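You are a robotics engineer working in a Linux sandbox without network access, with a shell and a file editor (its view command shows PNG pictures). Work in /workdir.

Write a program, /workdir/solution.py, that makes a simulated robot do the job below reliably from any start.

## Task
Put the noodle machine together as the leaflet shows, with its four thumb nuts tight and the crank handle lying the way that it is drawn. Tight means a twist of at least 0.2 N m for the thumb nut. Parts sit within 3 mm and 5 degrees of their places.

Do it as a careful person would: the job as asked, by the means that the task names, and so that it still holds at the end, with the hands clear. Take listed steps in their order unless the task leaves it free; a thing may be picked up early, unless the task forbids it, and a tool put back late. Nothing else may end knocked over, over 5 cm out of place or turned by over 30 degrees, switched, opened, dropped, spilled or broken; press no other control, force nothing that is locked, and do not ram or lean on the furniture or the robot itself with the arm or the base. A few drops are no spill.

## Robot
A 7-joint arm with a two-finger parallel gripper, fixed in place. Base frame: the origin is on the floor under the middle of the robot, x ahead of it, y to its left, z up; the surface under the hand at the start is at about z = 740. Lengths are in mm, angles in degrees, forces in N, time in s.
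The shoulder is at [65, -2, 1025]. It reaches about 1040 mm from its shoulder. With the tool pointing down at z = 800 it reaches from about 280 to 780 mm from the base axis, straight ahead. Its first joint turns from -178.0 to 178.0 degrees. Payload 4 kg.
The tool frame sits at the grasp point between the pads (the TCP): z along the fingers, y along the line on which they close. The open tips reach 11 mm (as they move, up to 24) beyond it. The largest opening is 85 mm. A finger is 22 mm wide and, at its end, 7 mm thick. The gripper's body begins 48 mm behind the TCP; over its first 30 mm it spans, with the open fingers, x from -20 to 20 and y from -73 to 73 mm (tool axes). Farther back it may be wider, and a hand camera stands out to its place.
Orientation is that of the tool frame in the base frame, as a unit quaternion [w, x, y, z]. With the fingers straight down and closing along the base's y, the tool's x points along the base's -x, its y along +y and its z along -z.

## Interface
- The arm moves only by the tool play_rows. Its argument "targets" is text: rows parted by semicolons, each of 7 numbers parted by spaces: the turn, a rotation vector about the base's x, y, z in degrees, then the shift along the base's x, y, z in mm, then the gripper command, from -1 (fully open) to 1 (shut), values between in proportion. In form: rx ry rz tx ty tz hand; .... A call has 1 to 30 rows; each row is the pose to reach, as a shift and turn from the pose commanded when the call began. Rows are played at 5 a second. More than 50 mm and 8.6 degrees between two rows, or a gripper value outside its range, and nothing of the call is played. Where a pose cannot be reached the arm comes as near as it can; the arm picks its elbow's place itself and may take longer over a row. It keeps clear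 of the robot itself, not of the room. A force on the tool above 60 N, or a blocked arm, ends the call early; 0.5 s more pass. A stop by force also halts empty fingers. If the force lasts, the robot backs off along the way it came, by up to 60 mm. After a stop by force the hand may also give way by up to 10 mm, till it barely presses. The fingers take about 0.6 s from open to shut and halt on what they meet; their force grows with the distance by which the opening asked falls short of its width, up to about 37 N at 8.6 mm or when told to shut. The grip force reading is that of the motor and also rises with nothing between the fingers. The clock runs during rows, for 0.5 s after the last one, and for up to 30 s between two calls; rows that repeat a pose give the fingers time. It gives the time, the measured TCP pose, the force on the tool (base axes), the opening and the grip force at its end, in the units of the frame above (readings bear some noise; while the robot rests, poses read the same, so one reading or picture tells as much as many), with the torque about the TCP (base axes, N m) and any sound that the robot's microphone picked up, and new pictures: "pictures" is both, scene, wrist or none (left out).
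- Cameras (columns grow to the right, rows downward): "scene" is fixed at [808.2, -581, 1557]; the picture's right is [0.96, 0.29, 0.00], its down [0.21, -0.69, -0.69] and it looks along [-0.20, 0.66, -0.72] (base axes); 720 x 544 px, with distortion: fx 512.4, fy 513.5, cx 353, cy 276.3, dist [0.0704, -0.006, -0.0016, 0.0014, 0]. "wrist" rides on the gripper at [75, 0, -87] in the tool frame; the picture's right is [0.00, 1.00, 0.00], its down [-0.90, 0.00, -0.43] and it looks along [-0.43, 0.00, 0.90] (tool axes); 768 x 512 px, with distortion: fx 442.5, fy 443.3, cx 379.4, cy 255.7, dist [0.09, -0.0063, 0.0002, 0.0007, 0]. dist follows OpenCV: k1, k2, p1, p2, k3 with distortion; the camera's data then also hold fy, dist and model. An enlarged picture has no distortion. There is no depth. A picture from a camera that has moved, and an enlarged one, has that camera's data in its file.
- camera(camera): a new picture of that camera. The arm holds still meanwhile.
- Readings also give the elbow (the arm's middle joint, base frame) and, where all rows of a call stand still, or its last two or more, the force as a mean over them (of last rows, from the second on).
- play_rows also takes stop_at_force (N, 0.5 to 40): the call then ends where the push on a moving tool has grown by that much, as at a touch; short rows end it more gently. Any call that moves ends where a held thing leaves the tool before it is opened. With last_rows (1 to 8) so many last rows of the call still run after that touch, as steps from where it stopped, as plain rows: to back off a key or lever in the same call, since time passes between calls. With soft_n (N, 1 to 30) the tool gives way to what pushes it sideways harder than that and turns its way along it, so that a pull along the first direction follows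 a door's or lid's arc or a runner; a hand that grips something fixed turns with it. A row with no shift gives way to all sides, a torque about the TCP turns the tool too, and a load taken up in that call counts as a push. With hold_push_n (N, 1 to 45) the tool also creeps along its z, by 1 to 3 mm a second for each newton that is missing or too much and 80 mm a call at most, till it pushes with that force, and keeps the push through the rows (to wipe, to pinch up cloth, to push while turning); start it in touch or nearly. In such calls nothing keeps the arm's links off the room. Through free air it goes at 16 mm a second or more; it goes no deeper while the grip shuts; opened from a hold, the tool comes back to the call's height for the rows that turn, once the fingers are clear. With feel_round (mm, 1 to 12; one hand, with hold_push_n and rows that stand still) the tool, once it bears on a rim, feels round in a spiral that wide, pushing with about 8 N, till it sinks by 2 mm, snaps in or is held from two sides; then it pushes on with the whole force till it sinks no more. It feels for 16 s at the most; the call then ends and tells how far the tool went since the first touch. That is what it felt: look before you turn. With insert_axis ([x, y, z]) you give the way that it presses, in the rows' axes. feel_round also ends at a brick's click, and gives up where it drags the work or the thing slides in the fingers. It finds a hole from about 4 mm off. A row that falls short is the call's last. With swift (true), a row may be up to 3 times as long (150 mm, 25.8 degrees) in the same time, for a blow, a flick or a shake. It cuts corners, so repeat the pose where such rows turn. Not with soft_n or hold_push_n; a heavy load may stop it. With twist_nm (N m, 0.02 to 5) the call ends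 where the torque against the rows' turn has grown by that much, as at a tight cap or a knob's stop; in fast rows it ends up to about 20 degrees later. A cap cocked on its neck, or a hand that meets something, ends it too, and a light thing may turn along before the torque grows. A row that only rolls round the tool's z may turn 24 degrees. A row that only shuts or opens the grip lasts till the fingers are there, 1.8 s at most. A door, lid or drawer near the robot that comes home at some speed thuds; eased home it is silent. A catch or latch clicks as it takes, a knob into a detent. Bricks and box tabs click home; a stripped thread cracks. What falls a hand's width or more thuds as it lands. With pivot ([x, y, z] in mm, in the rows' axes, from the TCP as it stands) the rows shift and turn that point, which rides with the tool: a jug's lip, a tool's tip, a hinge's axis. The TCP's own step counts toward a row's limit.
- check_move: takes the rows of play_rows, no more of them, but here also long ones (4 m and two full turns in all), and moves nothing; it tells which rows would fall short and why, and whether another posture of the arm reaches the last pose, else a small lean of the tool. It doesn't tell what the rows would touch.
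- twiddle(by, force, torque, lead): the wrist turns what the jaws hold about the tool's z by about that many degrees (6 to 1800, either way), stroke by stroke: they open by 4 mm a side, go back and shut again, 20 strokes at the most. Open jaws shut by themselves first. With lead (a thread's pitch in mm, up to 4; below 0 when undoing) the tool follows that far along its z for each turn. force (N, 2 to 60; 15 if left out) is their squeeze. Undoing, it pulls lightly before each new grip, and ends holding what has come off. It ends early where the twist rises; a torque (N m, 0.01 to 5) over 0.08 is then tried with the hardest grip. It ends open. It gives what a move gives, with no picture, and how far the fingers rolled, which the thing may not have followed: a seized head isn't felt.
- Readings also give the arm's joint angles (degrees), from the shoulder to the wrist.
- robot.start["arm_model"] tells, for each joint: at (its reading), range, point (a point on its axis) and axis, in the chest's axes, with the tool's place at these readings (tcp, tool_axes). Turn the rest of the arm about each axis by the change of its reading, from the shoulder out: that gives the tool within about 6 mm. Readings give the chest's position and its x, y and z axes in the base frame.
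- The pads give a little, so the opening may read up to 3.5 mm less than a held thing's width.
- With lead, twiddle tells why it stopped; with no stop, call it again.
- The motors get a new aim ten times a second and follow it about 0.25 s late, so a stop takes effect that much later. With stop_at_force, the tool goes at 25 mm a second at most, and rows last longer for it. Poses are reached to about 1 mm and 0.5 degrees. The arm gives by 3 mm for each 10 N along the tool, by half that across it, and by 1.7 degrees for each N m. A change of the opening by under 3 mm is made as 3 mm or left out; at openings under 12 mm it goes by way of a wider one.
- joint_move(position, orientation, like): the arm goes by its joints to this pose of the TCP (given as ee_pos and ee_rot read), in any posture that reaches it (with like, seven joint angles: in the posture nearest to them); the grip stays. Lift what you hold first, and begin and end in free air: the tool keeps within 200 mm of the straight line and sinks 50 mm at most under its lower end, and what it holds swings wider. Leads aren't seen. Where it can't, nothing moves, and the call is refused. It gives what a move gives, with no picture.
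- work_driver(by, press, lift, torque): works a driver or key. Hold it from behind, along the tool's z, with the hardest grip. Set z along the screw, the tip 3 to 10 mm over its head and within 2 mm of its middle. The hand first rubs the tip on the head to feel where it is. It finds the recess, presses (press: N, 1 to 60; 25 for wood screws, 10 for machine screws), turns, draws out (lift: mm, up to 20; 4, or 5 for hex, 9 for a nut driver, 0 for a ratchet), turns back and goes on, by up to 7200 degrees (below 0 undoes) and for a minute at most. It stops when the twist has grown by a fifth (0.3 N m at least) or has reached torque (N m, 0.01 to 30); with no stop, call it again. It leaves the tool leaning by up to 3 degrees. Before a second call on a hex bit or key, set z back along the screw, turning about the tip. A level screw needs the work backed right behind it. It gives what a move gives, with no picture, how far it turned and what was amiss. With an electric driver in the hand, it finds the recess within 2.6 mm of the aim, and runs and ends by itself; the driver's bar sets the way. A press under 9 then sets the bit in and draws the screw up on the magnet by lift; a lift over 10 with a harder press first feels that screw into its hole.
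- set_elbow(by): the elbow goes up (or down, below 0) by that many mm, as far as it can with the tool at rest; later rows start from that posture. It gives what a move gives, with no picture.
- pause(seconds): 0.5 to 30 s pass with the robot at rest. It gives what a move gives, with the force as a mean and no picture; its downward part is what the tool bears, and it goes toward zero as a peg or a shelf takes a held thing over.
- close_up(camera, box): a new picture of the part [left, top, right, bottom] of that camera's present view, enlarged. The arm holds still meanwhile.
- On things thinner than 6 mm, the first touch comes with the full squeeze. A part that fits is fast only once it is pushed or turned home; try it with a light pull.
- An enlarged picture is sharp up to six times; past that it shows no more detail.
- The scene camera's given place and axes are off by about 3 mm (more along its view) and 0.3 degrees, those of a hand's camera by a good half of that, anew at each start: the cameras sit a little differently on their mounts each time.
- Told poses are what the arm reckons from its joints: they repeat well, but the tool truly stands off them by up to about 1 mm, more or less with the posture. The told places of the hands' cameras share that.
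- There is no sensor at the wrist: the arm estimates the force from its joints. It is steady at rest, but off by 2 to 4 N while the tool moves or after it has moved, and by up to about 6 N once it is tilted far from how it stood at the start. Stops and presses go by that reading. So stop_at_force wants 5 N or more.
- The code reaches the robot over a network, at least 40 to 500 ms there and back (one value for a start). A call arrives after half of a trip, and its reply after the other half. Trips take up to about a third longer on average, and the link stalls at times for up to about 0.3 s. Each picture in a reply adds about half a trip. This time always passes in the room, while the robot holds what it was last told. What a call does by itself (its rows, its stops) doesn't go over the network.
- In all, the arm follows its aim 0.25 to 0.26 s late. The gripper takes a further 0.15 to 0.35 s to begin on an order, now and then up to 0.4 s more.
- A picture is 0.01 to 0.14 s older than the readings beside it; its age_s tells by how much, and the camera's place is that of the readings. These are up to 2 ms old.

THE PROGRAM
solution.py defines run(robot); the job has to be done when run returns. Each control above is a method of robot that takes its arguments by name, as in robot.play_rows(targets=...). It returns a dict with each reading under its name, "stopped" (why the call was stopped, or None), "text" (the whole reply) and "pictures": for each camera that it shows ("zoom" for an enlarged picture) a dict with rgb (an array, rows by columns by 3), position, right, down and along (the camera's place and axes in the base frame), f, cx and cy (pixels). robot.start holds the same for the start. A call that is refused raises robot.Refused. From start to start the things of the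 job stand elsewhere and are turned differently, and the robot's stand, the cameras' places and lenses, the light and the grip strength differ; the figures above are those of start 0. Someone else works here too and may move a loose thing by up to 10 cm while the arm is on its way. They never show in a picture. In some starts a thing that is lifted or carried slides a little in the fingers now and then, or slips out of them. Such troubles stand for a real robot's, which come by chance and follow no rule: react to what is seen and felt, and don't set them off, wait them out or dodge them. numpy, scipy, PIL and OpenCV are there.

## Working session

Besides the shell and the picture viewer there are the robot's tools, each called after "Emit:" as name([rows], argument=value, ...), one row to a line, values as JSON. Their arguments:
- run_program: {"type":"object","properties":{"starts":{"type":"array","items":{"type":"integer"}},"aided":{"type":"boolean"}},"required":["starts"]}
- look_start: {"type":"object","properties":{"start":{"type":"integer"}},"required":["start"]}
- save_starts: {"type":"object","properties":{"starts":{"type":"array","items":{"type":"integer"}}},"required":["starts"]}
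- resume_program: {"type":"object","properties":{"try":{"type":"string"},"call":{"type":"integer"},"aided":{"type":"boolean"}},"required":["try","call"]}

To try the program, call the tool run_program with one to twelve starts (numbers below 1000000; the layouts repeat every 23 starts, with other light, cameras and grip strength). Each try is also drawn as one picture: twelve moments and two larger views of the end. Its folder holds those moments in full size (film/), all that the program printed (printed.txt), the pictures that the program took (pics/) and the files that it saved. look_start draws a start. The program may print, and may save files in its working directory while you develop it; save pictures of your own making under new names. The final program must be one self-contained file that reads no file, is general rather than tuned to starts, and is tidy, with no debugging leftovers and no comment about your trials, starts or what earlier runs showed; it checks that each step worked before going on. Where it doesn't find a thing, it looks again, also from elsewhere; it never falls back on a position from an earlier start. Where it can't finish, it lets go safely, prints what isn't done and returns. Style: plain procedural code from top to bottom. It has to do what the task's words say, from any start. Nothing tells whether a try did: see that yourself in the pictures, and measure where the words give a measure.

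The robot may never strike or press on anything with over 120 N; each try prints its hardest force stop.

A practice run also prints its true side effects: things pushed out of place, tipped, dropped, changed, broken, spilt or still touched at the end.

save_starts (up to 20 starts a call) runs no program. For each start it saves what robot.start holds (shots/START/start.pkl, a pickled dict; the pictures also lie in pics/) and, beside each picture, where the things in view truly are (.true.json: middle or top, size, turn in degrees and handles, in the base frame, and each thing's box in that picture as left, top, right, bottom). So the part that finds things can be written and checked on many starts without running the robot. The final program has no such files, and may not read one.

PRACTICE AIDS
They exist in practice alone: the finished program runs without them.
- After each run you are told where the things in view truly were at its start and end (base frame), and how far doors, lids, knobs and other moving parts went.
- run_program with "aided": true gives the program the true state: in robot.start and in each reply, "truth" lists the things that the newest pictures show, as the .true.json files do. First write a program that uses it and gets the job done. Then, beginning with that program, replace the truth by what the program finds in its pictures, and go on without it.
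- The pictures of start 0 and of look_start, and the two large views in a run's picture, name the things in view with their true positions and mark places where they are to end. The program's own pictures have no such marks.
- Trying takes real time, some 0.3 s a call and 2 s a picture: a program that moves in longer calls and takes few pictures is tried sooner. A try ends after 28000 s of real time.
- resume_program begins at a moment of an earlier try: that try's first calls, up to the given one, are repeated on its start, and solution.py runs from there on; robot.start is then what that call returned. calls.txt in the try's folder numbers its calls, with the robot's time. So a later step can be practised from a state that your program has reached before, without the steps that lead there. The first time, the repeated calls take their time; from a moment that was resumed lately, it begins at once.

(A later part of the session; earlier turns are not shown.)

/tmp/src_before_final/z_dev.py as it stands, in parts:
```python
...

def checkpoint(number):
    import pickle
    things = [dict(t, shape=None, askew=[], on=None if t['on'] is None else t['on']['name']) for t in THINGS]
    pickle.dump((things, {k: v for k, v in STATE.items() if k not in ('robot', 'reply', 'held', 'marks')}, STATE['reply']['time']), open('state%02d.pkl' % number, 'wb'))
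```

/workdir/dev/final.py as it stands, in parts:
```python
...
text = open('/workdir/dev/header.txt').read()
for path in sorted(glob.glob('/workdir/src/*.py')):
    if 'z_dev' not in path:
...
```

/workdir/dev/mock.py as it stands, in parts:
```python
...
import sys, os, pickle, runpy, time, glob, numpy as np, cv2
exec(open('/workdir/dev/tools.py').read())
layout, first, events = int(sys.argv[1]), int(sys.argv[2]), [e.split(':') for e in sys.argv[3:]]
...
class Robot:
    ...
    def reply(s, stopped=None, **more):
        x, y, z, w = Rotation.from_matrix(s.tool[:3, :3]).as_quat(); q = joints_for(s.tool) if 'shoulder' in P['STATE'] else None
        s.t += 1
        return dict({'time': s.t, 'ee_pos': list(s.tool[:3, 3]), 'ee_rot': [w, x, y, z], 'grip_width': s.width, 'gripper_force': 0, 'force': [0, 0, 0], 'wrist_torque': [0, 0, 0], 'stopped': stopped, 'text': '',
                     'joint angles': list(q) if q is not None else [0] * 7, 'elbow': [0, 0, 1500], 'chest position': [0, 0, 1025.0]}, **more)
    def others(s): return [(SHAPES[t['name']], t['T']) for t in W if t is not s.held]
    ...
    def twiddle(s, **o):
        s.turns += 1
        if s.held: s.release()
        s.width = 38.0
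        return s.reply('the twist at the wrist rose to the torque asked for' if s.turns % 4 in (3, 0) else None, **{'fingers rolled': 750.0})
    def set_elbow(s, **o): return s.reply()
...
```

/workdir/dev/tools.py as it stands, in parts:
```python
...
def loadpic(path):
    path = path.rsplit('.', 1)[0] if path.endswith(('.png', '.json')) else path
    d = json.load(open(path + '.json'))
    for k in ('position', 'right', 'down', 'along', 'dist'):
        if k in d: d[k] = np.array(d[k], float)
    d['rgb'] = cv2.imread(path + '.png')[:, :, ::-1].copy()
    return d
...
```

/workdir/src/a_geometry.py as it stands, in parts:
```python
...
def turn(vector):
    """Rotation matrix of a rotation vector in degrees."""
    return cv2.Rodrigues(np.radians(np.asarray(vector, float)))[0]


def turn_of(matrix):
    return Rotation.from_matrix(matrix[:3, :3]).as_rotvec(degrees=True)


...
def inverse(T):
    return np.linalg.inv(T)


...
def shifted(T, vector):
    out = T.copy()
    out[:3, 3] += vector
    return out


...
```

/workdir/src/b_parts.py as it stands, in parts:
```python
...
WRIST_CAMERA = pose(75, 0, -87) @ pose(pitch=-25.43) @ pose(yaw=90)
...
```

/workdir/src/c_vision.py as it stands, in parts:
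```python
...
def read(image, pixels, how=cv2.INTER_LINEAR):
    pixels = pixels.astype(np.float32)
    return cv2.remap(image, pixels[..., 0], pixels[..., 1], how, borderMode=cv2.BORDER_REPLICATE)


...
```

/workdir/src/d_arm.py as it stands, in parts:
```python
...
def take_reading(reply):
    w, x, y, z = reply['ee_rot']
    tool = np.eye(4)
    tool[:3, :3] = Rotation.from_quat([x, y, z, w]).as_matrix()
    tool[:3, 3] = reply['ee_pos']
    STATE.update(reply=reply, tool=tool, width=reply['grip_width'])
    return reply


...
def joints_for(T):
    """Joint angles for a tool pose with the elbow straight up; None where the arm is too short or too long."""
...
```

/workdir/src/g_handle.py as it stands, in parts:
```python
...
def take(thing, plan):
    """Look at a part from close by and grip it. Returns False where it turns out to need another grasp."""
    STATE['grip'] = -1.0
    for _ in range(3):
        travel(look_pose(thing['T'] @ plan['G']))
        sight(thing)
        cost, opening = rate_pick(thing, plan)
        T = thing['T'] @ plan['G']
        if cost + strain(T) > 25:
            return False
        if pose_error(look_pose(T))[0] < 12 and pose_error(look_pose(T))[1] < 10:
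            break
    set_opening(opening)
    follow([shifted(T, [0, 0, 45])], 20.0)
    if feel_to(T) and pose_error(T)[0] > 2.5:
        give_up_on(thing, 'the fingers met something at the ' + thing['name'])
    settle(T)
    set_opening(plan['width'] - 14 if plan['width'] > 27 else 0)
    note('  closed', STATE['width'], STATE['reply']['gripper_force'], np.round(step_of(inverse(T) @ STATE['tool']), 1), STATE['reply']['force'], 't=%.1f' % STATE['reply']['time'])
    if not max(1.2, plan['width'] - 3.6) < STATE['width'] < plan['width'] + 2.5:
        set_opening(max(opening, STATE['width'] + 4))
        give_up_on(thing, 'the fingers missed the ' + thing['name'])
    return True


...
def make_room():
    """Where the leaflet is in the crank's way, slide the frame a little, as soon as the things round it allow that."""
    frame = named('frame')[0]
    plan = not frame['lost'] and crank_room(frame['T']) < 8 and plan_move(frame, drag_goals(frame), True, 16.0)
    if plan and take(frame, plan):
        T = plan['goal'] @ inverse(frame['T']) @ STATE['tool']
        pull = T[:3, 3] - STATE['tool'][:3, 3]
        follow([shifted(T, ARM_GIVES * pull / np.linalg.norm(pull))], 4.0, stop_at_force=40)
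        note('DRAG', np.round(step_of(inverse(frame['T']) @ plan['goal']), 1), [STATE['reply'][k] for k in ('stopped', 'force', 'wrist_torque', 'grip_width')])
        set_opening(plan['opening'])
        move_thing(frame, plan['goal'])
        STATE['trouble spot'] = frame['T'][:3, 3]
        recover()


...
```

```bash
cd /workdir && cat src/f_survey.py
```

```text
# ---------------------------------------------------------------- moving about and looking

COUNTS = {'frame': 1, 'cradle': 1, 'catcher': 1, 'finger guard': 1, 'feed chute': 1, 'crank handle': 1, 'clamp bar': 2,
          'bearing block': 4, 'thumb nut': 4}
# Where to look from: degrees beside the frame, radius and lean of the hand.
OVERVIEW = [(36, 445, 16), (0, 460, 16), (-34, 500, 19), (-30, 700, 32), (0, 680, 28), (28, 680, 32)]
OUTSKIRTS = [(52, 620, 22), (18, 395, 3), (-18, 410, 5), (-55, 520, 22), (-48, 700, 32), (-15, 740, 38)]
REVIEW = (0, 80, -80)
# Ways for the empty hand: how far it rises, and how far it draws in toward the robot.
DETOURS = [(0, 0), (25, 0), (50, 0), (80, 0), (110, 0), (80, 70), (150, 0), (150, 80), (220, 60), (300, 100)]
OVERHEAD = 1070.0
IN_NOTCHES = [5, 0.02, 0.02, 0.01, 0.01, 0.01]


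def check_load():
    """Make sure that the fingers still have what they took."""
    thing = STATE['held']
    if thing is not None and STATE['width'] < STATE['hold'] - min(4.0, 0.6 * STATE['hold']):
        note('  SLIPPED', STATE['width'], STATE['hold'], np.round(STATE['tool'][:3, 3]), 't=%.1f' % STATE['reply']['time'], 'thud' in STATE['reply']['text'])
        thing.update(T=STATE['tool'] @ STATE['in hand'], lost=True)
        STATE['held'] = None
        raise Trouble('the %s slipped out of the fingers' % thing['name'])


def drive(path, pace):
    """Follow a path through free air, and keep the elbow up."""
    reply = follow(path, pace)
    note('  drive', reply['stopped'], np.round(pose_error(path[-1]), 1), np.round(reply['joint angles'])) if reply['stopped'] or pose_error(path[-1])[0] > 3 else None
    check_load()
    q = joints_for(path[-1])
    sunk = q is not None and reply['elbow'][2] < STATE['shoulder'][2] + UPPER_ARM * np.cos(np.radians(q[1])) - 25
    if sunk and not reply['stopped']:
        take_reading(STATE['robot'].set_elbow(by=300))
        check_load()
    if reply['stopped'] or pose_error(path[-1])[0] > 8:
        raise Trouble('the arm was stopped on its way')


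def unwind():
    """If the shoulder has swung over into its other posture, bring it back, high above the table."""
    azimuth = to_polar(STATE['tool'], 0)[0]
    if abs(STATE['reply']['joint angles'][0] - azimuth) > 75:
        T = from_polar([azimuth, 480, OVERHEAD + 30, 0, 0, 0])
        follow(route(T, T[2, 3], 0), 25.0)
        x, y, z, w = Rotation.from_matrix(T[:3, :3]).as_quat().tolist()
        take_reading(STATE['robot'].joint_move(position=T[:3, 3].tolist(), orientation=[w, x, y, z], like=joints_for(T).tolist()))
        note('  UNWOUND', np.round(STATE['reply']['joint angles']), np.round(pose_error(T), 1), STATE['reply']['stopped'])


def travel(goal):
    """Take the empty hand to a pose by the lowest way that keeps it well clear of everything."""
    unwind()
    points, things = carried_points(), obstacles()
    low = max(STATE['tool'][2, 3], goal[2, 3])
    for rise, inward in DETOURS:
        height = min(low + rise, max(low, 1150))
        path = route(goal, height, inward)
        swept = [apply(T, points) for T in path if T[2, 3] > height - 0.1]
        if all(p[:, 2].min() > TABLE + 50 and clearance(p, things, 20) >= 20 for p in swept):
            break
    drive(path, 44.0)


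def carry(goal):
    """Bring the load gently to a place straight above the goal."""
    drive(low_route(goal), 16.0)


def look():
    view = make_view(STATE['robot'].camera(camera='wrist')['pictures']['wrist'])
    note_truth({})
    view.update(T=view['told'] @ STATE['camera error'], hand=[(hand_shape(STATE['width']), STATE['tool'])])
    if STATE['held'] is not None:
        view['hand'].append((STATE['held']['shape'], STATE['tool'] @ STATE['in hand']))
    return view


def look_from(T):
    travel(T)
    return look()


def aimed_at(point, distance, twist=0.0):
    """A tool pose whose camera has the point in the middle of its picture, leaning as far as the arm's length asks."""
    azimuth, radius = to_polar(pose(*point), 0)[:2]
    aim = apply(WRIST_CAMERA, [0, -0.12 * distance, distance])
    for lean in (0, 10, 20, 30, 40):
        T = from_polar([azimuth, radius, point[2], 0, -lean, twist]) @ pose(*-aim)
        if np.linalg.norm(wrist_from_shoulder(T)) < FULL_STRETCH + 20:
            break
    return within_reach(T)


def look_over(stations):
    return [look_from(within_reach(from_polar([STATE['azimuth'] + side, radius, OVERHEAD, 0, -lean, 0])))
            for side, radius, lean in stations]


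def level(T):
    """Axes at T that are turned only about the upright."""
    return pose(*T[:3, 3], heading(T, 0 if abs(T[2, 0]) < 0.7 else 1))


def refit(name, T, views, others, reach=5.0):
    """Fit a part that rests on the table, allowing for the collar of an upturned nut, which hardly shows."""
    turning = 0 if name == 'thumb nut' and T[2, 2] ** 2 > 0.5 else min(8.0, 75 * reach / SHAPES[name]['radius'])
    T, score = fit(SHAPES[name], T, views, ON_TABLE, [reach, reach, 0, 0, 0, turning], level(T), others)
    return T, score * (1.3 if name == 'thumb nut' and T[2, 2] < -0.9 else 1.0)


def enlarged(view, points):
    """An enlarged picture of that part of the present view in which the points lie."""
    pixels, size = project(view, points), np.array(view['rgb'].shape[1::-1])
    half = np.maximum(np.ptp(pixels, axis=0) / 2 + 20, size / 8)
    corners = np.clip((pixels.min(0) + pixels.max(0)) / 2 + [-half, half], 0, size)
    if np.ptp(corners, axis=0).min() < 50:
        return view
    reply = STATE['robot'].close_up(camera='wrist', box=corners.astype(int).ravel().tolist())
    close = make_view(reply['pictures']['zoom'])
    return dict(close, T=view['T'] @ inverse(view['told']) @ close['told'], hand=view['hand'])


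def look_closely(name, T):
    """Fit a doubtful find anew from the two sides on which least hides it. A mere likeness shows from one side only."""
    points, things = apply(T, skin_of(SHAPES[name])), obstacles()
    stations = [aimed_at(middle_of(name, T), 380, twist) for twist in (0, 100, -100)]
    stations.sort(key=lambda U: sum(blocked(*other, points, (U @ WRIST_CAMERA)[:3, 3]).sum() for other in things))
    views = [enlarged(look_from(U), points) for U in stations[:2]]
    T = refit(name, T, views, things, 7.0)[0]
    note('  closely', name, np.round(middle_of(name, T)), np.round(T[2, 2], 1), np.round([refit(name, T, [view], things, 2.0)[1] for view in views], 2))
    return T, np.sqrt(np.prod([refit(name, T, [view], things, 2.0)[1] for view in views]))


def sinks_in(name, T, things):
    """Whether a part at T would lie partly inside one of the things."""
    points = np.vstack([skin_of(SHAPES[name])] + [solid.mean(0) for solid in SHAPES[name]['solids']])
    return clearance(apply(T, points), things, 1.0) < -4


def overlaps(name, T, things):
    """Whether a part at T would lie in or under one of the things."""
    points = apply(T, SHAPES[name]['points'][::4])
    return any(blocked(shape, place, points, T[:3, 3] + [0, 0, 5000]).mean() > 0.15 for shape, place in things)


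def matches(name, search, count, rest=UPRIGHT, left_out=None):
    """Fitted poses of the part that lie clear of the known things, the best first."""
    things, found = obstacles(left_out), []
    for T in candidates(name, rest, search, count):
        if not overlaps(name, T, things):
            found.append(refit(name, T, search['views'], search['blockers']))
    return sorted((match for match in found if not sinks_in(name, match[0], things)), key=lambda match: -match[1])


def green_spot(scene):
    """Where the scene picture shows the green of the frame; failing that, where its camera is aimed."""
    red, green, blue = np.moveaxis(scene['rgb'], 2, 0)
    mask = ((green > 1.35 * red) & (green > 1.08 * blue) & (green > 25) & (blue > 0.9 * red)).astype(np.uint8)
    mask = cv2.morphologyEx(mask, cv2.MORPH_CLOSE, np.ones((5, 5)))
    count, _, stats, middles = cv2.connectedComponentsWithStats(mask)
    areas = stats[1:, cv2.CC_STAT_AREA]
    pixel = middles[1 + np.argmax(areas)] if count > 1 and areas.max() > 1000 else scene['lens'][2:]
    return on_plane(scene, pixel, TABLE + 35)[0]


def find_leaflet(scene, middle, views):
    """The leaflet is paler and warmer than the table round the frame."""
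    around = np.vstack([ring(radius, *middle[:2], TABLE) for radius in (170, 190, 210)])
    tint = np.log((scene['rgb'] + 3) / (np.median(read(scene['rgb'], project(scene, around)[None])[0], axis=0) + 3))
    warmth = tint[..., 0] - tint[..., 2]
    paper = ((tint[..., 1] > -0.35) & (warmth > 0.035) & (warmth < 0.4) & (tint[..., 0] - tint[..., 1] < 0.17)).astype(np.uint8)
    for operation, size in ((cv2.MORPH_OPEN, 3), (cv2.MORPH_CLOSE, 21), (cv2.MORPH_OPEN, 31), (cv2.MORPH_DILATE, 11)):
        paper = cv2.morphologyEx(paper, operation, np.ones((size, size)))
    found = []
    for mask in (paper, np.ones_like(paper)):
        search = search_area([dict(scene, directions=edge_directions(scene) * mask[..., None])], middle, 560)
        for T in candidates('leaflet', UPRIGHT, search, 6):
            T, score = fit(SHAPES['leaflet'], T, [scene], [40, 8, 3, 0.3, 0.3, 3], [50, 6, 0, 0, 0, 2])
            T, more = fit(SHAPES['leaflet'], pose(*T[:2, 3], TABLE, heading(T)), views, ON_TABLE, [16, 12, 0, 0, 0, 2])
            found.append((T, score + more))
    T, score = max(found, key=lambda match: match[1])
    note('leaflet', np.round(T[:3, 3]), round(heading(T)), np.round([f[1] for f in found], 2))
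    return T if score > 0.5 else None


def calibrate(frame, views, reach):
    """Find how the wrist camera sits on its mount from the frame as it shows from several sides."""
    seen = []
    for view in views:
        T, score = fit(frame['shape'], frame['T'], [view], [5, 5, 5, 1, 1, 1], [reach, reach, 0, 0, 0, 1])
        count = len(visible_edges(frame['shape'], T, view))
        if score > 0.3 and count > 500:
            seen.append((view['told'], inverse(view['T']) @ T, np.sqrt(count / 1500)))

    def misfit(x):
        T = frame['T'] @ nudge(x[6:])
        errors = [weight * step_of(inverse(T) @ told @ nudge(x[:6]) @ relative) / [0.5, 0.5, 0.5, 0.15, 0.15, 0.1]
                  for told, relative, weight in seen]
        priors = [x[:6] / [1.5, 1.5, 1.5, 0.18, 0.18, 0.18], [(T[2, 3] - TABLE) / 0.4], T[2, :2] / 0.0002]
        return np.concatenate(errors + priors)

    x = least_squares(misfit, np.zeros(12), loss='soft_l1').x
    note('calibration', len(seen), np.round(x, 2), round(float(np.std(misfit(x))), 2))
    STATE['camera error'], frame['T'] = nudge(x[:6]), frame['T'] @ nudge(x[6:])
    for view in views:
        view['T'] = view['told'] @ STATE['camera error']


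def right_way_round(name, T, views):
    """A smooth roller looks much the same from both ends, but its gear is dark."""
    shades = []
    for S in HALF_TURNS if name == 'smooth roller' else []:
        points = apply(T @ S, along_x(ring(16, 0, 0, 92)))
        showing = [view for view in views if in_picture(view, project(view, points)).all()
                   and not any(blocked(*other, points, view['T'][:3, 3]).any() for other in view['hand'])]
        shades.append(np.mean([np.median(read(view['rgb'], project(view, points)[None]).max(-1)) for view in showing] or [65]))
    note('  shades', np.round(shades)) if shades else None
    return tidied(name, T @ HALF_TURNS[int(np.argmin(shades or [0]))])


def fit_roller(name, T, views, others):
    """A roller in its notches may lie either way round and a little to one side."""
    return fit(SHAPES[name], right_way_round(name, T, views), views, IN_NOTCHES, [7, 0, 0, 0, 0, 0], others=others)


def fit_freely(name, T, views, others):
    """Fit a part that may lie at any slant."""
    shape = SHAPES[name]
    angle = min(8.0, 400 / shape['radius'])
    T = fit(shape, T, views, [4, 4, 4, 2 * angle, 2 * angle, angle], [4, 4, 5, 0, 0, 0], pose(*middle_of(name, T)), others)[0]
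    T, score = fit(shape, T, views, [4, 4, 4, angle, angle, angle], None, pose(*middle_of(name, T)), others)
    return shifted(T, [0, 0, max(0, TABLE - apply(T, skin_of(shape))[:, 2].min())]), score


def refit_thing(thing, views, reach):
    """A thing's pose fitted anew, as freely as its way of lying allows, and how well the views show it there."""
    name, T, others = thing['name'], thing['T'], obstacles(thing)
    if thing['askew']:
        T = fit_freely(name, T, thing['askew'] + views, others)[0]
        return T, fit(thing['shape'], T, thing['askew'][len(REVIEW):] + views, [0.5] * 6, others=others)[1]
    if thing['on'] is not None:
        return fit(thing['shape'], T, views, IN_NOTCHES, [2.5, 0, 0, 0, 0, 0], others=others)
    return refit(name, T, views, others, reach)


def least_score(name):
    """The share of its edges that a thing has to show; rollers mirror their surroundings and show few."""
    return 0.13 if 'roller' in name else 0.22 if name == 'frame' else 0.25


def trust(wanted, point):
    """A place counts for less if it lies far from the job, and each time that what was wanted there was missing."""
    misses = sum(missing == wanted and np.linalg.norm(point - place) < 15 for missing, place in STATE['misses'])
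    reachable = np.linalg.norm(point - STATE['shoulder']) < FULL_STRETCH + WRIST_TO_TCP + 50
    return reachable * 0.7 ** (misses + np.clip(-inside_work_area(point) / 60 - 0.7, 0, 1.5))


def big_things():
    return [(t['shape'], t['T']) for t in THINGS if not t['lost'] and t['shape']['radius'] > 120]


def lost_things(*names):
    return [t for t in THINGS if t['lost'] and t['on'] is None and (not names or t['name'] in names)]


def find_lost(views, middle, reach, *names):
    """Search the table round the middle for the things whose places are not known."""
    search = search_area(views, middle, reach, big_things())
    for name in dict.fromkeys(thing['name'] for thing in lost_things(*names)):
        lost = lost_things(name)
        fallen = any(thing['fallen'] for thing in lost)
        rests = RESTS[name] if fallen else RESTS[name][:1]
        found = [(T, score * trust(name, middle_of(name, T))) for rest in rests for T, score in matches(name, search, 2 * len(lost) + 3, rest)]
        note('  find', name, [(*np.round(T[:2, 3]).astype(int).tolist(), round(heading(T)), round(float(s), 2)) for T, s in sorted(found, key=lambda match: -match[1])[:6]])
        for T, score in sorted(found, key=lambda match: -match[1])[:len(lost) + 4]:
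            if lost and score > 0.19 and not overlaps(name, T, obstacles()):
                if name in PARTS and (fallen or name == 'thumb nut' or score < 0.38):
                    T, score = look_closely(name, T)
                if score > least_score(name):
                    lost[-1]['askew'] = []
                    move_thing(lost.pop(), right_way_round(name, T, views))
                else:
                    STATE['misses'].append((name, middle_of(name, T)))


def find_fallen(thing, views, point):
    """The likeliest place of a part that is gone from near the point: on the table, in a notch, or on other things."""
    name, things, frame, cradle = thing['name'], obstacles(), named('frame')[0], named('cradle')[0]
    search = search_area(views, point, 300, big_things())
    found = [(1.15 * score, T, None, []) for rest in RESTS[name] for T, score in matches(name, search, 5, rest)]
    for kind, y, z in CRADLE_NOTCHES:
        if kind == name and not overlaps(name, cradle['T'] @ pose(0, y, z), obstacles(cradle)):
            T, score = fit_roller(name, cradle['T'] @ pose(0, y, z), views, things)
            found.append((1.5 * score, T, cradle, []))
    if max([match[0] * trust(name, middle_of(name, match[1])) for match in found], default=0) < 0.46:
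        seats = [frame['T'] @ pose(*place) @ S for kind, place in STEPS if kind == name and not filled(place) for S in HALF_TURNS]
        for number, T in enumerate(seats + heap_candidates(name, views, things, point, 150, 16)):
            T, score = fit_freely(name, T, views, things)
            found.append((score * (number < len(seats) or not sinks_in(name, T, things)), T, None, views))
    note('  fallen', name, [(round(float(m[0]), 2), *np.round(middle_of(name, m[1])).astype(int).tolist(), round(float(m[1][2, 2]), 1), 'notch' if m[2] else 'askew' if m[3] else 'table') for m in sorted(found, key=lambda m: -m[0])[:5]])
    return max([(match[0] * trust(name, middle_of(name, match[1])), *match[1:]) for match in found], key=lambda match: match[0])


def filled(place):
    return any(thing['on'] is named('frame')[0] and thing.get('place') == place for thing in THINGS)


def search_table(views):
    """Search the whole table for what is lost, from more and more places."""
    for stations in (OVERVIEW, OUTSKIRTS)[len(views) > 0:]:
        if lost_things():
            views = views + look_over(stations)
            find_lost(views, STATE['middle'], 640)


def follow_up(things, views, point):
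    """Follow those of the things that have shifted near the point, and mark those that are gone."""
    for thing in things:
        near = not thing['lost'] and np.linalg.norm(thing['T'][:2, 3] - point[:2]) < 150 + thing['shape']['radius']
        if near and in_sight(thing, thing['T'], views):
            T, score = refit_thing(thing, views, 5.0)
            note('  review', thing['name'], np.round(step_of(inverse(thing['T']) @ T), 1), round(score, 2))
            move_thing(thing, T) if score > least_score(thing['name']) else lose(thing)


def seek_fallen(things, views, point):
    """List the lost parts where the views plainly show them. Returns guesses for all of them."""
    guesses = []
    for thing in things:
        score, T, on, askew = find_fallen(thing, views, point)
        guess = {'T': right_way_round(thing['name'], T, views), 'on': on, 'askew': askew, 'lost': False}
        thing.update(guess if score > least_score(thing['name']) + 0.16 else {}, fallen=True)
        guesses += [(thing, guess)] * bool(score > 0.15)
    return guesses


def review(point):
    """Look round a point anew. What is known to be gone is sought first, since it may hide other things."""
    views = [look_from(aimed_at([*point[:2], TABLE + 20], 380, twist)) for twist in REVIEW]
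    follow_up(named('frame') + named('cradle'), views, point)
    find_lost(views, point, 300, 'frame', 'cradle')
    if lost_things('frame', 'cradle'):
        search_table([])
    loose = [thing for thing in THINGS if thing['name'] in PARTS and not thing['lost'] and thing['on'] is not named('frame')[0]]
    guesses = seek_fallen(lost_things(*PARTS), views, point)
    follow_up(loose, views, point)
    if any(thing['lost'] for thing in loose):
        guesses = seek_fallen(lost_things(*PARTS), views, point)
    search_table([])
    for thing, guess in guesses:
        if thing['lost']:
            thing.update(guess)


def in_sight(thing, place, views):
    """Whether most of the thing, if it stood at this place, would show in one of the views."""
    points, others = apply(place, thing['shape']['points'][::5]), obstacles(thing)
    for view in views:
        shown = in_picture(view, project(view, points))
        for shape, T in view['hand'] + others:
            shown &= ~blocked(shape, T, points, view['T'][:3, 3])
        if shown.mean() > 0.55:
            return True
    return False


def find_surely(thing, views, reach):
    """Find a thing without which the job can't begin."""
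    find_lost(views, STATE['middle'], reach, thing['name'])
    if thing['lost']:
        views += look_over(OUTSKIRTS)
        find_lost(views, STATE['middle'], 640, thing['name'])
    if thing['lost']:
        raise Trouble('the %s is nowhere to be seen' % thing['name'])


def outline_work_area():
    corners = np.vstack([apply(T, np.vstack(shape['solids'])) for shape, T in obstacles()])
    STATE['work area'] = ConvexHull(corners[corners[:, 2] < TABLE + 5, :2]).equations


def survey(scene):
    """Look the table over and list the frame, the leaflet and the parts."""
    THINGS.clear()
    STATE.update({'camera error': np.eye(4), 'misses': [], 'work area': np.zeros((1, 3))})
    for name, count in COUNTS.items():
        for _ in range(count):
            add_thing(name)
    frame, cradle = named('frame')[0], named('cradle')[0]
    STATE['middle'] = STATE['trouble spot'] = green_spot(scene)
    STATE['azimuth'] = to_polar(pose(*STATE['middle']), 0)[0]
    views = look_over(OVERVIEW)
    find_surely(frame, views, 300)
    STATE['middle'] = apply(frame['T'], frame['shape']['middle'])
    leaflet = find_leaflet(scene, STATE['middle'], views)
    if leaflet is not None:
        add_thing('leaflet', leaflet)
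    views += [look_from(aimed_at(apply(frame['T'], [10, -10, 50]), 370, twist)) for twist in (100, 0, -100)]
    for reach in (9, 4):
        calibrate(frame, views, reach)
    find_surely(cradle, views, 640)
    for name, y, z in CRADLE_NOTCHES:
        add_thing(name, fit_roller(name, cradle['T'] @ pose(0, y, z), views, obstacles())[0], cradle)
    find_lost(views, STATE['middle'], 640, *(PARTS - {'thumb nut'}))
    outline_work_area()
    find_lost(views, STATE['middle'], 640, 'thumb nut')
    search_table(views)
    outline_work_area()
```

```bash
mkdir -p /tmp/rp && cd /workdir && cat > dev/replay.py <<'E'
# replays the pictures of a run through the dev build, to get at the program's state: python3 dev/replay.py RUN [stop_after_steps]
import sys, os, glob, json, pickle, numpy as np, cv2, re
exec(open('/workdir/dev/tools.py').read())
run = sys.argv[1]; stop = int(sys.argv[2]) if len(sys.argv) > 2 else 0
os.makedirs('/tmp/rp/' + run, exist_ok=True); os.chdir('/tmp/rp/' + run); open('log.txt', 'w')
P = {}
for f in sorted(glob.glob('/workdir/src/*.py')): exec(compile(open(f).read(), f, 'exec'), P)
globals().update({k: P[k] for k in 'pose inverse apply shifted WRIST_CAMERA joints_for Rotation turn turn_of'.split()})
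pics = sorted((p for p in glob.glob('/workdir/runs/%s/pics/*.png' % run) if not os.path.basename(p).startswith('000')), key=lambda p: int(os.path.basename(p).split('_')[0]))
def cam(p):
    T = np.eye(4); T[:3, :3] = Rotation.from_matrix(np.column_stack([p[k] for k in ('right', 'down', 'along')])).as_matrix(); T[:3, 3] = p['position']; return T
first = loadpic('/workdir/runs/%s/pics/000_wrist.png' % run)
class Stop(BaseException): pass
class Robot:
    def __init__(s):
        s.tool, s.width, s.t, s.k = cam(first) @ inverse(WRIST_CAMERA), 85.0, 0, 0
        s.start = s.reply(); s.start['pictures'] = {'scene': loadpic('/workdir/runs/%s/pics/000_scene.png' % run)}
    def reply(s, stopped=None, **more):
        x, y, z, w = Rotation.from_matrix(s.tool[:3, :3]).as_quat(); q = joints_for(s.tool) if 'shoulder' in P['STATE'] else None
        s.t += 1
        return dict({'time': s.t, 'ee_pos': list(s.tool[:3, 3]), 'ee_rot': [w, x, y, z], 'grip_width': s.width, 'gripper_force': 0, 'force': [0, 0, 0], 'wrist_torque': [0, 0, 0], 'stopped': stopped, 'text': '',
                     'joint angles': list(q) if q is not None else [np.degrees(np.arctan2(s.tool[1, 3], s.tool[0, 3] - 60))] + [0] * 6, 'elbow': [0, 0, 1500], 'chest position': [0, 0, 1025.0]}, **more)
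    def play_rows(s, targets, **o):
        r = np.array(targets.split(';')[-1].split(), float)
        T = shifted(s.tool, r[3:6]); T[:3, :3] = turn(r[:3]) @ s.tool[:3, :3]; s.tool = T
        want = (1 - r[6]) * 42.5
        f = sys._getframe()
        while f and f.f_code.co_name != 'take': f = f.f_back
        if f and want < f.f_locals['plan']['width'] - 1: s.width = f.f_locals['plan']['width'] - min(1, f.f_locals['plan']['width'] / 4)
        elif want > s.width or P['STATE']['held'] is None: s.width = want
        return s.reply()
    def twiddle(s, **o):
        s.width = 38.0
        return s.reply('the twist at the wrist rose to the torque asked for')
    def set_elbow(s, **o): return s.reply()
    def close_up(s, **o):
        p = pics[s.k]; s.k += 'zoom' in p
        return s.reply(pictures={'zoom': loadpic(p)})
    def camera(s, camera):
        C = s.tool @ WRIST_CAMERA; best = None
        for k in range(max(0, s.k - 1), min(len(pics), s.k + 6)):
            if 'zoom' in pics[k]: continue
            U = cam(json.load(open(pics[k][:-4] + '.json'))); d = np.linalg.norm(U[:3, 3] - C[:3, 3]) + 2 * np.linalg.norm(turn_of(U @ inverse(C))) + 2 * abs(k - s.k)
            if best is None or d < best[0]: best = d, k, U
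        d, k, U = best
        P['note']('PIC', os.path.basename(pics[k]), 'off %.1f' % d)
        s.k = k + 1; s.tool = U @ inverse(WRIST_CAMERA); P['take_reading'](s.reply())
        return s.reply(pictures={'wrist': loadpic(pics[k])})
def checkpoint(n):
    things = [dict({k: v for k, v in t.items() if k not in ('shape', 'on')}, on=t['on'] and t['on']['name']) for t in P['THINGS']]
    pickle.dump((things, {k: v for k, v in P['STATE'].items() if k not in ('robot', 'held', 'marks')}, 0), open('state%02d.pkl' % n, 'wb'))
    if n >= stop: raise Stop
P['checkpoint'] = checkpoint; P['note_truth'] = lambda *a: None
try: P['run'](Robot())
except Stop: pass
E
cat src/z_dev.py; export OMP_NUM_THREADS=1 OPENBLAS_NUM_THREADS=1; (timeout 560 python3 dev/replay.py 030_start124 14 > /tmp/r124.txt 2>&1 & timeout 560 python3 dev/replay.py 030_start129 0 > /tmp/r129.txt 2>&1; wait); tail -5 /tmp/r124.txt /tmp/r129.txt
```

```text
def note(*words):
    print(*words, file=open('log.txt', 'a'))


def note_truth(reply):
    STATE['looks'] = STATE.get('looks', 0) + 1
    note('  look', STATE['looks'], 't=%.1f' % STATE['reply']['time'])
    last = STATE.setdefault('truth', {})
    if reply.get('truth'):
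        import json
        print(json.dumps({'look': STATE['looks'], 'truth': reply['truth'], 'known': [(t['name'], t['lost'], None if t['T'] is None else np.round(t['T'], 4).tolist()) for t in THINGS],
                          'held': STATE['held'] and (STATE['held']['name'], np.round(STATE['tool'] @ STATE['in hand'], 4).tolist()), 'width': STATE['width']}, default=lambda o: np.asarray(o).tolist()), file=open('truth.jsonl', 'a'))


def checkpoint(number):
    import pickle
    things = [dict(t, shape=None, askew=[], on=None if t['on'] is None else t['on']['name']) for t in THINGS]
    pickle.dump((things, {k: v for k, v in STATE.items() if k not in ('robot', 'reply', 'held', 'marks')}, STATE['reply']['time']), open('state%02d.pkl' % number, 'wb'))tail: option used in invalid context -- 5
```

```bash
cd /tmp/rp; cat /tmp/r124.txt /tmp/r129.txt; ls 030*; grep -v 'PIC\|look' 030_start124/log.txt | cut -c1-260 | head -20; echo ...; tail -30 030_start124/log.txt | cut -c1-330; echo; grep -v 'look' 030_start129/log.txt | cut -c1-260 | tail -30
```

```text
thumb nut: the thumb nut does not sit rightly
thumb nut: the thumb nut has turned too far in the fingers
thumb nut: the thumb nut is not where it was
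thumb nut: the thumb nut is not where it was
thumb nut: there is no way to bring the thumb nut to its place
thumb nut: the thumb nut is not where it was
thumb nut: the thumb nut is not where it was
030_start124:
log.txt
state00.pkl
state01.pkl
state02.pkl
state03.pkl
state04.pkl
state05.pkl
state06.pkl
state07.pkl
state08.pkl
state09.pkl
state10.pkl
state11.pkl
state12.pkl
state13.pkl
state14.pkl

030_start129:
log.txt
state00.pkl
  find frame [(563, 256, -45, 0.4), (582, 237, -45, 0.15), (573, 217, 136, 0.14), (548, 231, 46, 0.12), (516, 303, -44, 0.11)]
leaflet [831. 213. 740.] -45 [0.89 0.16 0.2  0.25 0.22 0.19 0.89 0.16 0.22 0.23 0.19 0.19]
calibration 7 [-0.08 -0.01 -1.21  0.13  0.21  0.01  1.62  0.59  0.09 -0.01  0.01 -0.07] 0.95
calibration 7 [ 0.06 -0.05 -1.21  0.13  0.19  0.01  0.01  0.01 -0.   -0.   -0.   -0.01] 0.94
  find cradle [(313, 391, -58, 0.51), (322, 397, 122, 0.42), (333, 404, 122, 0.32), (341, 409, -58, 0.29), (276, 369, 122, 0.27)]
  shades [41. 96.]
  shades [ 40. 112.]
  find catcher [(804, -43, -14, 0.5), (779, 118, 44, 0.18), (653, 722, 134, 0.12), (537, 722, -45, 0.1), (503, 720, 46, 0.09)]
  find finger guard [(489, 555, 108, 0.7), (473, 603, 108, 0.34), (655, 700, 135, 0.29), (509, 493, 108, 0.29), (467, 622, 108, 0.29)]
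  find feed chute [(764, 116, 44, 0.53), (787, 138, 44, 0.35), (741, 94, 44, 0.27), (779, -352, 135, 0.26)]
  find crank handle [(656, 48, -45, 0.47), (736, -63, 162, 0.17)]
  find clamp bar [(891, 60, 129, 0.67), (738, -145, 38, 0.63), (434, 730, 134, 0.27), (1038, -196, 109, 0.22), (464, 759, 136, 0.22), (455, 750, 136, 0.21)]
  find bearing block [(629, -106, 145, 0.52), (538, 42, 102, 0.51), (380, 194, 99, 0.5), (563, -16, 143, 0.48), (1020, -359, 146, 0.19), (960, -378, 40, 0.17)]
  find thumb nut [(572, 455, 0, 0.55), (391, 275, 0, 0.51), (406, 110, 0, 0.48), (449, 79, 0, 0.48), (901, -250, 0, 0.22), (1032, -232, 0, 0.17)]
  closely thumb nut [573. 455. 748.] 1.0 [0.42 0.56]
  closely thumb nut [391. 275. 748.] 1.0 [0.44 0.62]
  closely thumb nut [406. 109. 748.] 1.0 [0.47 0.65]
  closely thumb nut [449.  78. 748.] 1.0 [0.47 0.66]
STEP catcher (0, -79.5, 14) staging False cost 0.2 drop 0 opening 24 width 4.8 lean 8 [804. -43. 740.] [ 0. -0.  1.] -> [-0. -0.  1.] t=58
  rival [-0.2 -0.7 -0.2] [ 0. -0.  1.] 0.63
...
  fallen thumb nut [(0.39, 386, 57, 754, -0.3, 'askew'), (0.39, 384, 30, 754, -0.3, 'askew'), (0.29, 386, 18, 753, 0.4, 'askew'), (0.29, 613, -33, 756, -0.5, 'askew'), (0.28, 621, -39, 757, -0.6, 'askew')]
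  review crank handle [-1.7  0.1  0.   0.  -0.   0.2] 0.39
PIC 740_wrist.png off 12.3
PIC 742_wrist.png off 3.2
PIC 744_wrist.png off 1.7
PIC 746_wrist.png off 1.0
PIC 748_wrist.png off 2.1
PIC 750_wrist.png off 1.5
  find thumb nut [(1001, -353, 171, 0.17), (976, -372, 78, 0.17), (1032, -232, 0, 0.17), (988, -345, 0, 0.16), (1021, -167, 180, 0.15), (1031, -381, 180, 0.15)]
PIC 752_wrist.png off 2.5
PIC 754_wrist.png off 2.6
PIC 756_wrist.png off 0.8
PIC 758_wrist.png off 1.6
PIC 761_wrist.png off 2.6
PIC 763_wrist.png off 1.5
  find thumb nut [(1030, -382, -180, 0.16), (1080, -132, 0, 0.12), (159, 723, -180, 0.12), (159, 722, 0, 0.11), (157, 733, -69, 0.11), (896, -244, 0, 0.04)]
STEP thumb nut (75, -24.5, 121) staging True cost 4.3 drop 0 opening 39 width 25.3 lean 0 [381.  53. 757.] [-0.9 -0.  -0.3] -> [-1.  0.  0.] t=691
PIC 765_wrist.png off 210.2
  sight thumb nut [-0.3 -0.4  0.   1.1 -0.3 -0.8] 0.14
TROUBLE Trouble('the thumb nut is not where it was') t=694 
PIC 773_wrist.png off 158.8
PIC 778_wrist.png off 294.0
PIC 780_wrist.png off 309.0
  review cradle [ 0.5  0.1  0.1  0.   0.  -0.1] 0.61
  fallen thumb nut [(0.59, 600, 186, 868, 1.0, 'askew'), (0.59, 600, 186, 868, 1.0, 'askew'), (0.3, 416, -64, 755, -0.5, 'askew'), (0.29, 415, -75, 755, -0.5, 'askew'), (0.27, 640, 225, 868, 0.9, 'askew')]
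  twiddle 0.23 [ 0.  -0.  28.6] [19. 43.  0. 72. -0. 65. 45.] None 38.0 the twist at the wrist rose to the torque asked for
  twiddle 0.35 [ 0.  -0.  28.6] [19. 43.  0. 72. -0. 65. 45.] None 38.0 the twist at the wrist rose to the torque asked for
PIC 784_wrist.png off 266.1
  frame [ 0.38  0.71  0.21  0.    0.   -0.  ] 465 0.48
  check [ 0.3 -0.1  0.6  0.   0.1 -0. ] 0.52 misfit 0.22

PIC 015_wrist.png off 1.5
  find frame [(560, 376, -43, 0.32), (551, 385, -44, 0.16), (540, 394, -42, 0.12), (570, 335, 136, 0.12), (546, 352, 46, 0.11)]
leaflet [832. 296. 740.] -46 [0.77 0.46 0.13 0.22 0.34 0.19 0.77 0.35 0.4  0.04 0.22 0.23]
PIC 018_wrist.png off 0.7
PIC 020_wrist.png off 1.2
PIC 023_wrist.png off 2.6
calibration 7 [-0.37 -0.32  0.01 -0.19 -0.15 -0.02 -1.68 -0.63  0.18 -0.03  0.02  0.15] 0.92
calibration 7 [-0.48 -0.38  0.18 -0.23 -0.17 -0.04 -0.23 -0.24  0.   -0.    0.    0.02] 0.74
  find cradle [(326, 458, -41, 0.45), (334, 466, 139, 0.38), (342, 476, 139, 0.3), (309, 438, 139, 0.29), (300, 427, 139, 0.27)]
  shades [39. 98.]
  shades [ 35. 105.]
  find catcher [(957, 42, -75, 0.49), (793, 261, 130, 0.19), (810, 243, 129, 0.15), (500, 794, 45, 0.1), (534, 794, -45, 0.09)]
  find finger guard [(587, 568, 136, 0.56), (794, 230, 130, 0.31), (633, 523, 136, 0.27), (567, 801, 135, 0.16)]
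  find feed chute [(802, 237, 130, 0.51), (823, 212, 130, 0.27), (790, 251, 130, 0.24), (779, 264, 130, 0.22)]
  find crank handle [(664, 182, -36, 0.41), (636, 103, 144, 0.19)]
  find clamp bar [(776, -84, 123, 0.58), (713, -27, 6, 0.55), (1040, -127, 108, 0.24), (1068, -73, 18, 0.23)]
  find bearing block [(795, 15, 98, 0.49), (759, 84, 58, 0.43), (619, 21, 34, 0.43), (545, 139, 81, 0.39), (896, -171, 31, 0.18), (1058, -148, 68, 0.16)]
  find thumb nut [(350, 262, 0, 0.41), (482, 154, 0, 0.4), (414, 249, 0, 0.38), (487, 568, 0, 0.36), (1028, -98, 0, 0.22), (903, -183, 0, 0.18)]
PIC 027_wrist.png off 1.5
PIC 031_wrist.png off 1.1
  closely thumb nut [351. 262. 748.] 1.0 [0.37 0.58]
PIC 035_wrist.png off 1.6
PIC 039_wrist.png off 2.3
  closely thumb nut [483. 153. 747.] 1.0 [0.41 0.58]
PIC 042_wrist.png off 0.9
PIC 046_wrist.png off 1.6
  closely thumb nut [414. 249. 747.] 1.0 [0.4  0.58]
PIC 050_wrist.png off 1.1
PIC 054_wrist.png off 1.1
  closely thumb nut [488. 569. 747.] 1.0 [0.34 0.33]
```

```bash
cd /tmp/rp; grep -n 'STEP\|cradle\|TROUBLE\|low route' 030_start124/log.txt | cut -c1-260 | head -60
```

```text
14:  find cradle [(313, 391, -58, 0.51), (322, 397, 122, 0.42), (333, 404, 122, 0.32), (341, 409, -58, 0.29), (276, 369, 122, 0.27)]
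36:STEP catcher (0, -79.5, 14) staging False cost 0.2 drop 0 opening 24 width 4.8 lean 8 [804. -43. 740.] [ 0. -0.  1.] -> [-0. -0.  1.] t=58
44:  low route: 30 steps, rise 0, heights [56, 57, 72, 73, 94, 94, 94, 94, 137, 163]
55:STEP ribbed roller (0, -83, 48) staging False cost 0.0 drop 0 opening 44 width 24.4 lean 0 [347. 413. 762.] [-0.  0.  1.] -> [0. 0. 1.] t=81
57:  cradle [ 0.2  0.3 -0.1 -0.   0.   0.1] 0.59
63:  low route: 22 steps, rise 0, heights [124, 124, 124, 124, 124, 124, 124, 124]
74:STEP ribbed roller (0, -57, 48) staging False cost 4.3 drop 10 opening 44 width 24.4 lean 0 [395. 443. 762.] [-0. -0.  1.] -> [-0.  -0.5  0.9] t=105
76:  cradle [ 0.3 -0.1 -0.2  0.   0.  -0. ] 0.6
82:  low route: 18 steps, rise 0, heights [153, 153, 153, 153, 153, 153]
93:STEP bearing block (-75, 0, 32) staging False cost 1.2 drop 0 opening 41 width 21.6 lean 0 [563. -16. 740.] [0. 0. 1.] -> [0. 0. 1.] t=127
101:  low route: 30 steps, rise 0, heights [66, 66, 66, 81, 81, 105, 105, 105, 126, 198]
112:STEP bearing block (75, 0, 32) staging False cost 6.2 drop 15 opening 41 width 21.6 lean 0 [380. 194. 740.] [0. 0. 1.] -> [0. 0. 1.] t=149
120:  low route: 22 steps, rise 0, heights [66, 66, 66, 80, 105, 102, 177, 197]
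131:STEP smooth roller (0, 0, 58) staging False cost 0.0 drop 0 opening 57 width 37.7 lean 0 [234. 342. 764.] [-0.  0.  1.] -> [-0. -0.  1.] t=171
133:  cradle [-0.4 -0.2 -0.  -0.  -0.   0. ] 0.53
139:  low route: 23 steps, rise 0, heights [174, 174, 174, 174, 174, 174, 174, 174]
150:STEP bearing block (-75, 0, 71) staging False cost 0.0 drop 0 opening 41 width 21.6 lean 0 [538.  42. 740.] [0. 0. 1.] -> [0. 0. 1.] t=193
158:  low route: 26 steps, rise 0, heights [52, 67, 67, 52, 67, 67, 67, 135, 185]
169:STEP bearing block (75, 0, 71) staging False cost 0.0 drop 0 opening 41 width 21.6 lean 0 [ 629. -106.  740.] [-0.  0.  1.] -> [0. 0. 1.] t=215
177:  low route: 21 steps, rise 0, heights [52, 52, 52, 52, 65, 118, 163]
188:STEP smooth roller (0, 0, 97) staging False cost 0.0 drop 0 opening 57 width 37.7 lean 0 [293. 379. 764.] [-0. -0.  1.] -> [-0. -0.  1.] t=237
190:  cradle [ 0.2 -0.  -0.1  0.  -0.   0. ] 0.54
196:  low route: 19 steps, rise 0, heights [173, 173, 173, 173, 173, 173, 173]
207:STEP clamp bar (-75, 0, 111) staging False cost 0.4 drop 0 opening 85 width 71.8 lean 8 [ 738. -145.  740.] [-0. -0.  1.] -> [-0. -0.  1.] t=258
215:  low route: 40 steps, rise 0, heights [48, 31, 31, 31, 31, 31, 31, 31, 31, 44, 47, 63, 138, 171]
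226:STEP clamp bar (75, 0, 111) staging False cost 3.7 drop 6 opening 39 width 19.8 lean 32 [891.  60. 740.] [ 0. -0.  1.] -> [0. 0. 1.] t=280
234:  low route: 19 steps, rise 0, heights [42, 42, 42, 66, 84, 158, 182]
245:STEP thumb nut (-75, -24.5, 121) staging False cost 0.0 drop 0 opening 45 width 25.3 lean 0 [449.  78. 740.] [ 0. -0.  1.] -> [-0.  0.  1.] t=301
253:  low route: 15 steps, rise 0, heights [51, 48, 85, 111, 172]
266:STEP thumb nut (-75, 24.5, 121) staging False cost 0.0 drop 0 opening 35 width 25.3 lean 0 [391. 275. 740.] [ 0. -0.  1.] -> [-0. -0.  1.] t=331
274:  low route: 16 steps, rise 0, heights [44, 63, 66, 86, 161, 181]
287:STEP thumb nut (75, -24.5, 121) staging False cost 0.0 drop 0 opening 45 width 25.3 lean 0 [573. 455. 740.] [ 0. -0.  1.] -> [-0. -0.  1.] t=360
295:  low route: 47 steps, rise 0, heights [40, 40, 40, 40, 66, 66, 66, 40, 40, 40, 40, 40, 53, 65, 140, 181]
314:TROUBLE Trouble('the thumb nut does not sit rightly') t=400 
320:STEP thumb nut (75, -24.5, 121) staging False cost 0.0 drop 0 opening 45 width 25.3 lean 0 [441. 108. 740.] [-0.  0.  1.] -> [-0. -0.  1.] t=410
340:  low route: 15 steps, rise 0, heights [283, 233, 158, 111, 171]
344:TROUBLE Trouble('the thumb nut has turned too far in the fingers') t=428 
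345:  low route: 9 steps, rise 0, heights [283, 233, 158]
354:STEP thumb nut (75, -24.5, 121) staging False cost 0.0 drop 0 opening 45 width 25.3 lean 0 [544.  16. 740.] [0. 0. 1.] -> [-0.  0.  1.] t=446
360:TROUBLE Trouble('the thumb nut is not where it was') t=449 
392:STEP thumb nut (75, -24.5, 121) staging False cost 0.1 drop 0 opening 45 width 25.3 lean 0 [406. 109. 740.] [ 0. -0.  1.] -> [-0.  0.  1.] t=527
396:TROUBLE Trouble('the thumb nut is not where it was') t=530 
430:TROUBLE Trouble('there is no way to bring the thumb nut to its place') t=607 
434:  review cradle [-1.7  4.5  0.   0.  -0.  -0.3] 0.01
435:  find cradle [(327, 143, 8, 0.58), (326, 154, -172, 0.46), (329, 129, 8, 0.35), (324, 166, -172, 0.35), (316, 152, -172, 0.31)]
438:STEP thumb nut (75, -24.5, 121) staging True cost 0.6 drop 0 opening 45 width 25.3 lean 12 [603. 185. 861.] [-0.2 -0.   1. ] -> [0. 0. 1.] t=618
449:  low route: 12 steps, rise 0, heights [331, 281, 206, 131]
453:STEP thumb nut (75, -24.5, 121) staging False cost 0.0 drop 0 opening 45 width 25.3 lean 0 [544.  16. 740.] [0. 0. 1.] -> [-0.  0.  1.] t=643
459:TROUBLE Trouble('the thumb nut is not where it was') t=645 
463:  review cradle [-0.6  0.1  0.1  0.   0.   0.1] 0.63
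480:STEP thumb nut (75, -24.5, 121) staging True cost 4.3 drop 0 opening 39 width 25.3 lean 0 [381.  53. 757.] [-0.9 -0.  -0.3] -> [-1.  0.  0.] t=691
483:TROUBLE Trouble('the thumb nut is not where it was') t=694 
487:  review cradle [ 0.5  0.1  0.1  0.   0.  -0.1] 0.61
```

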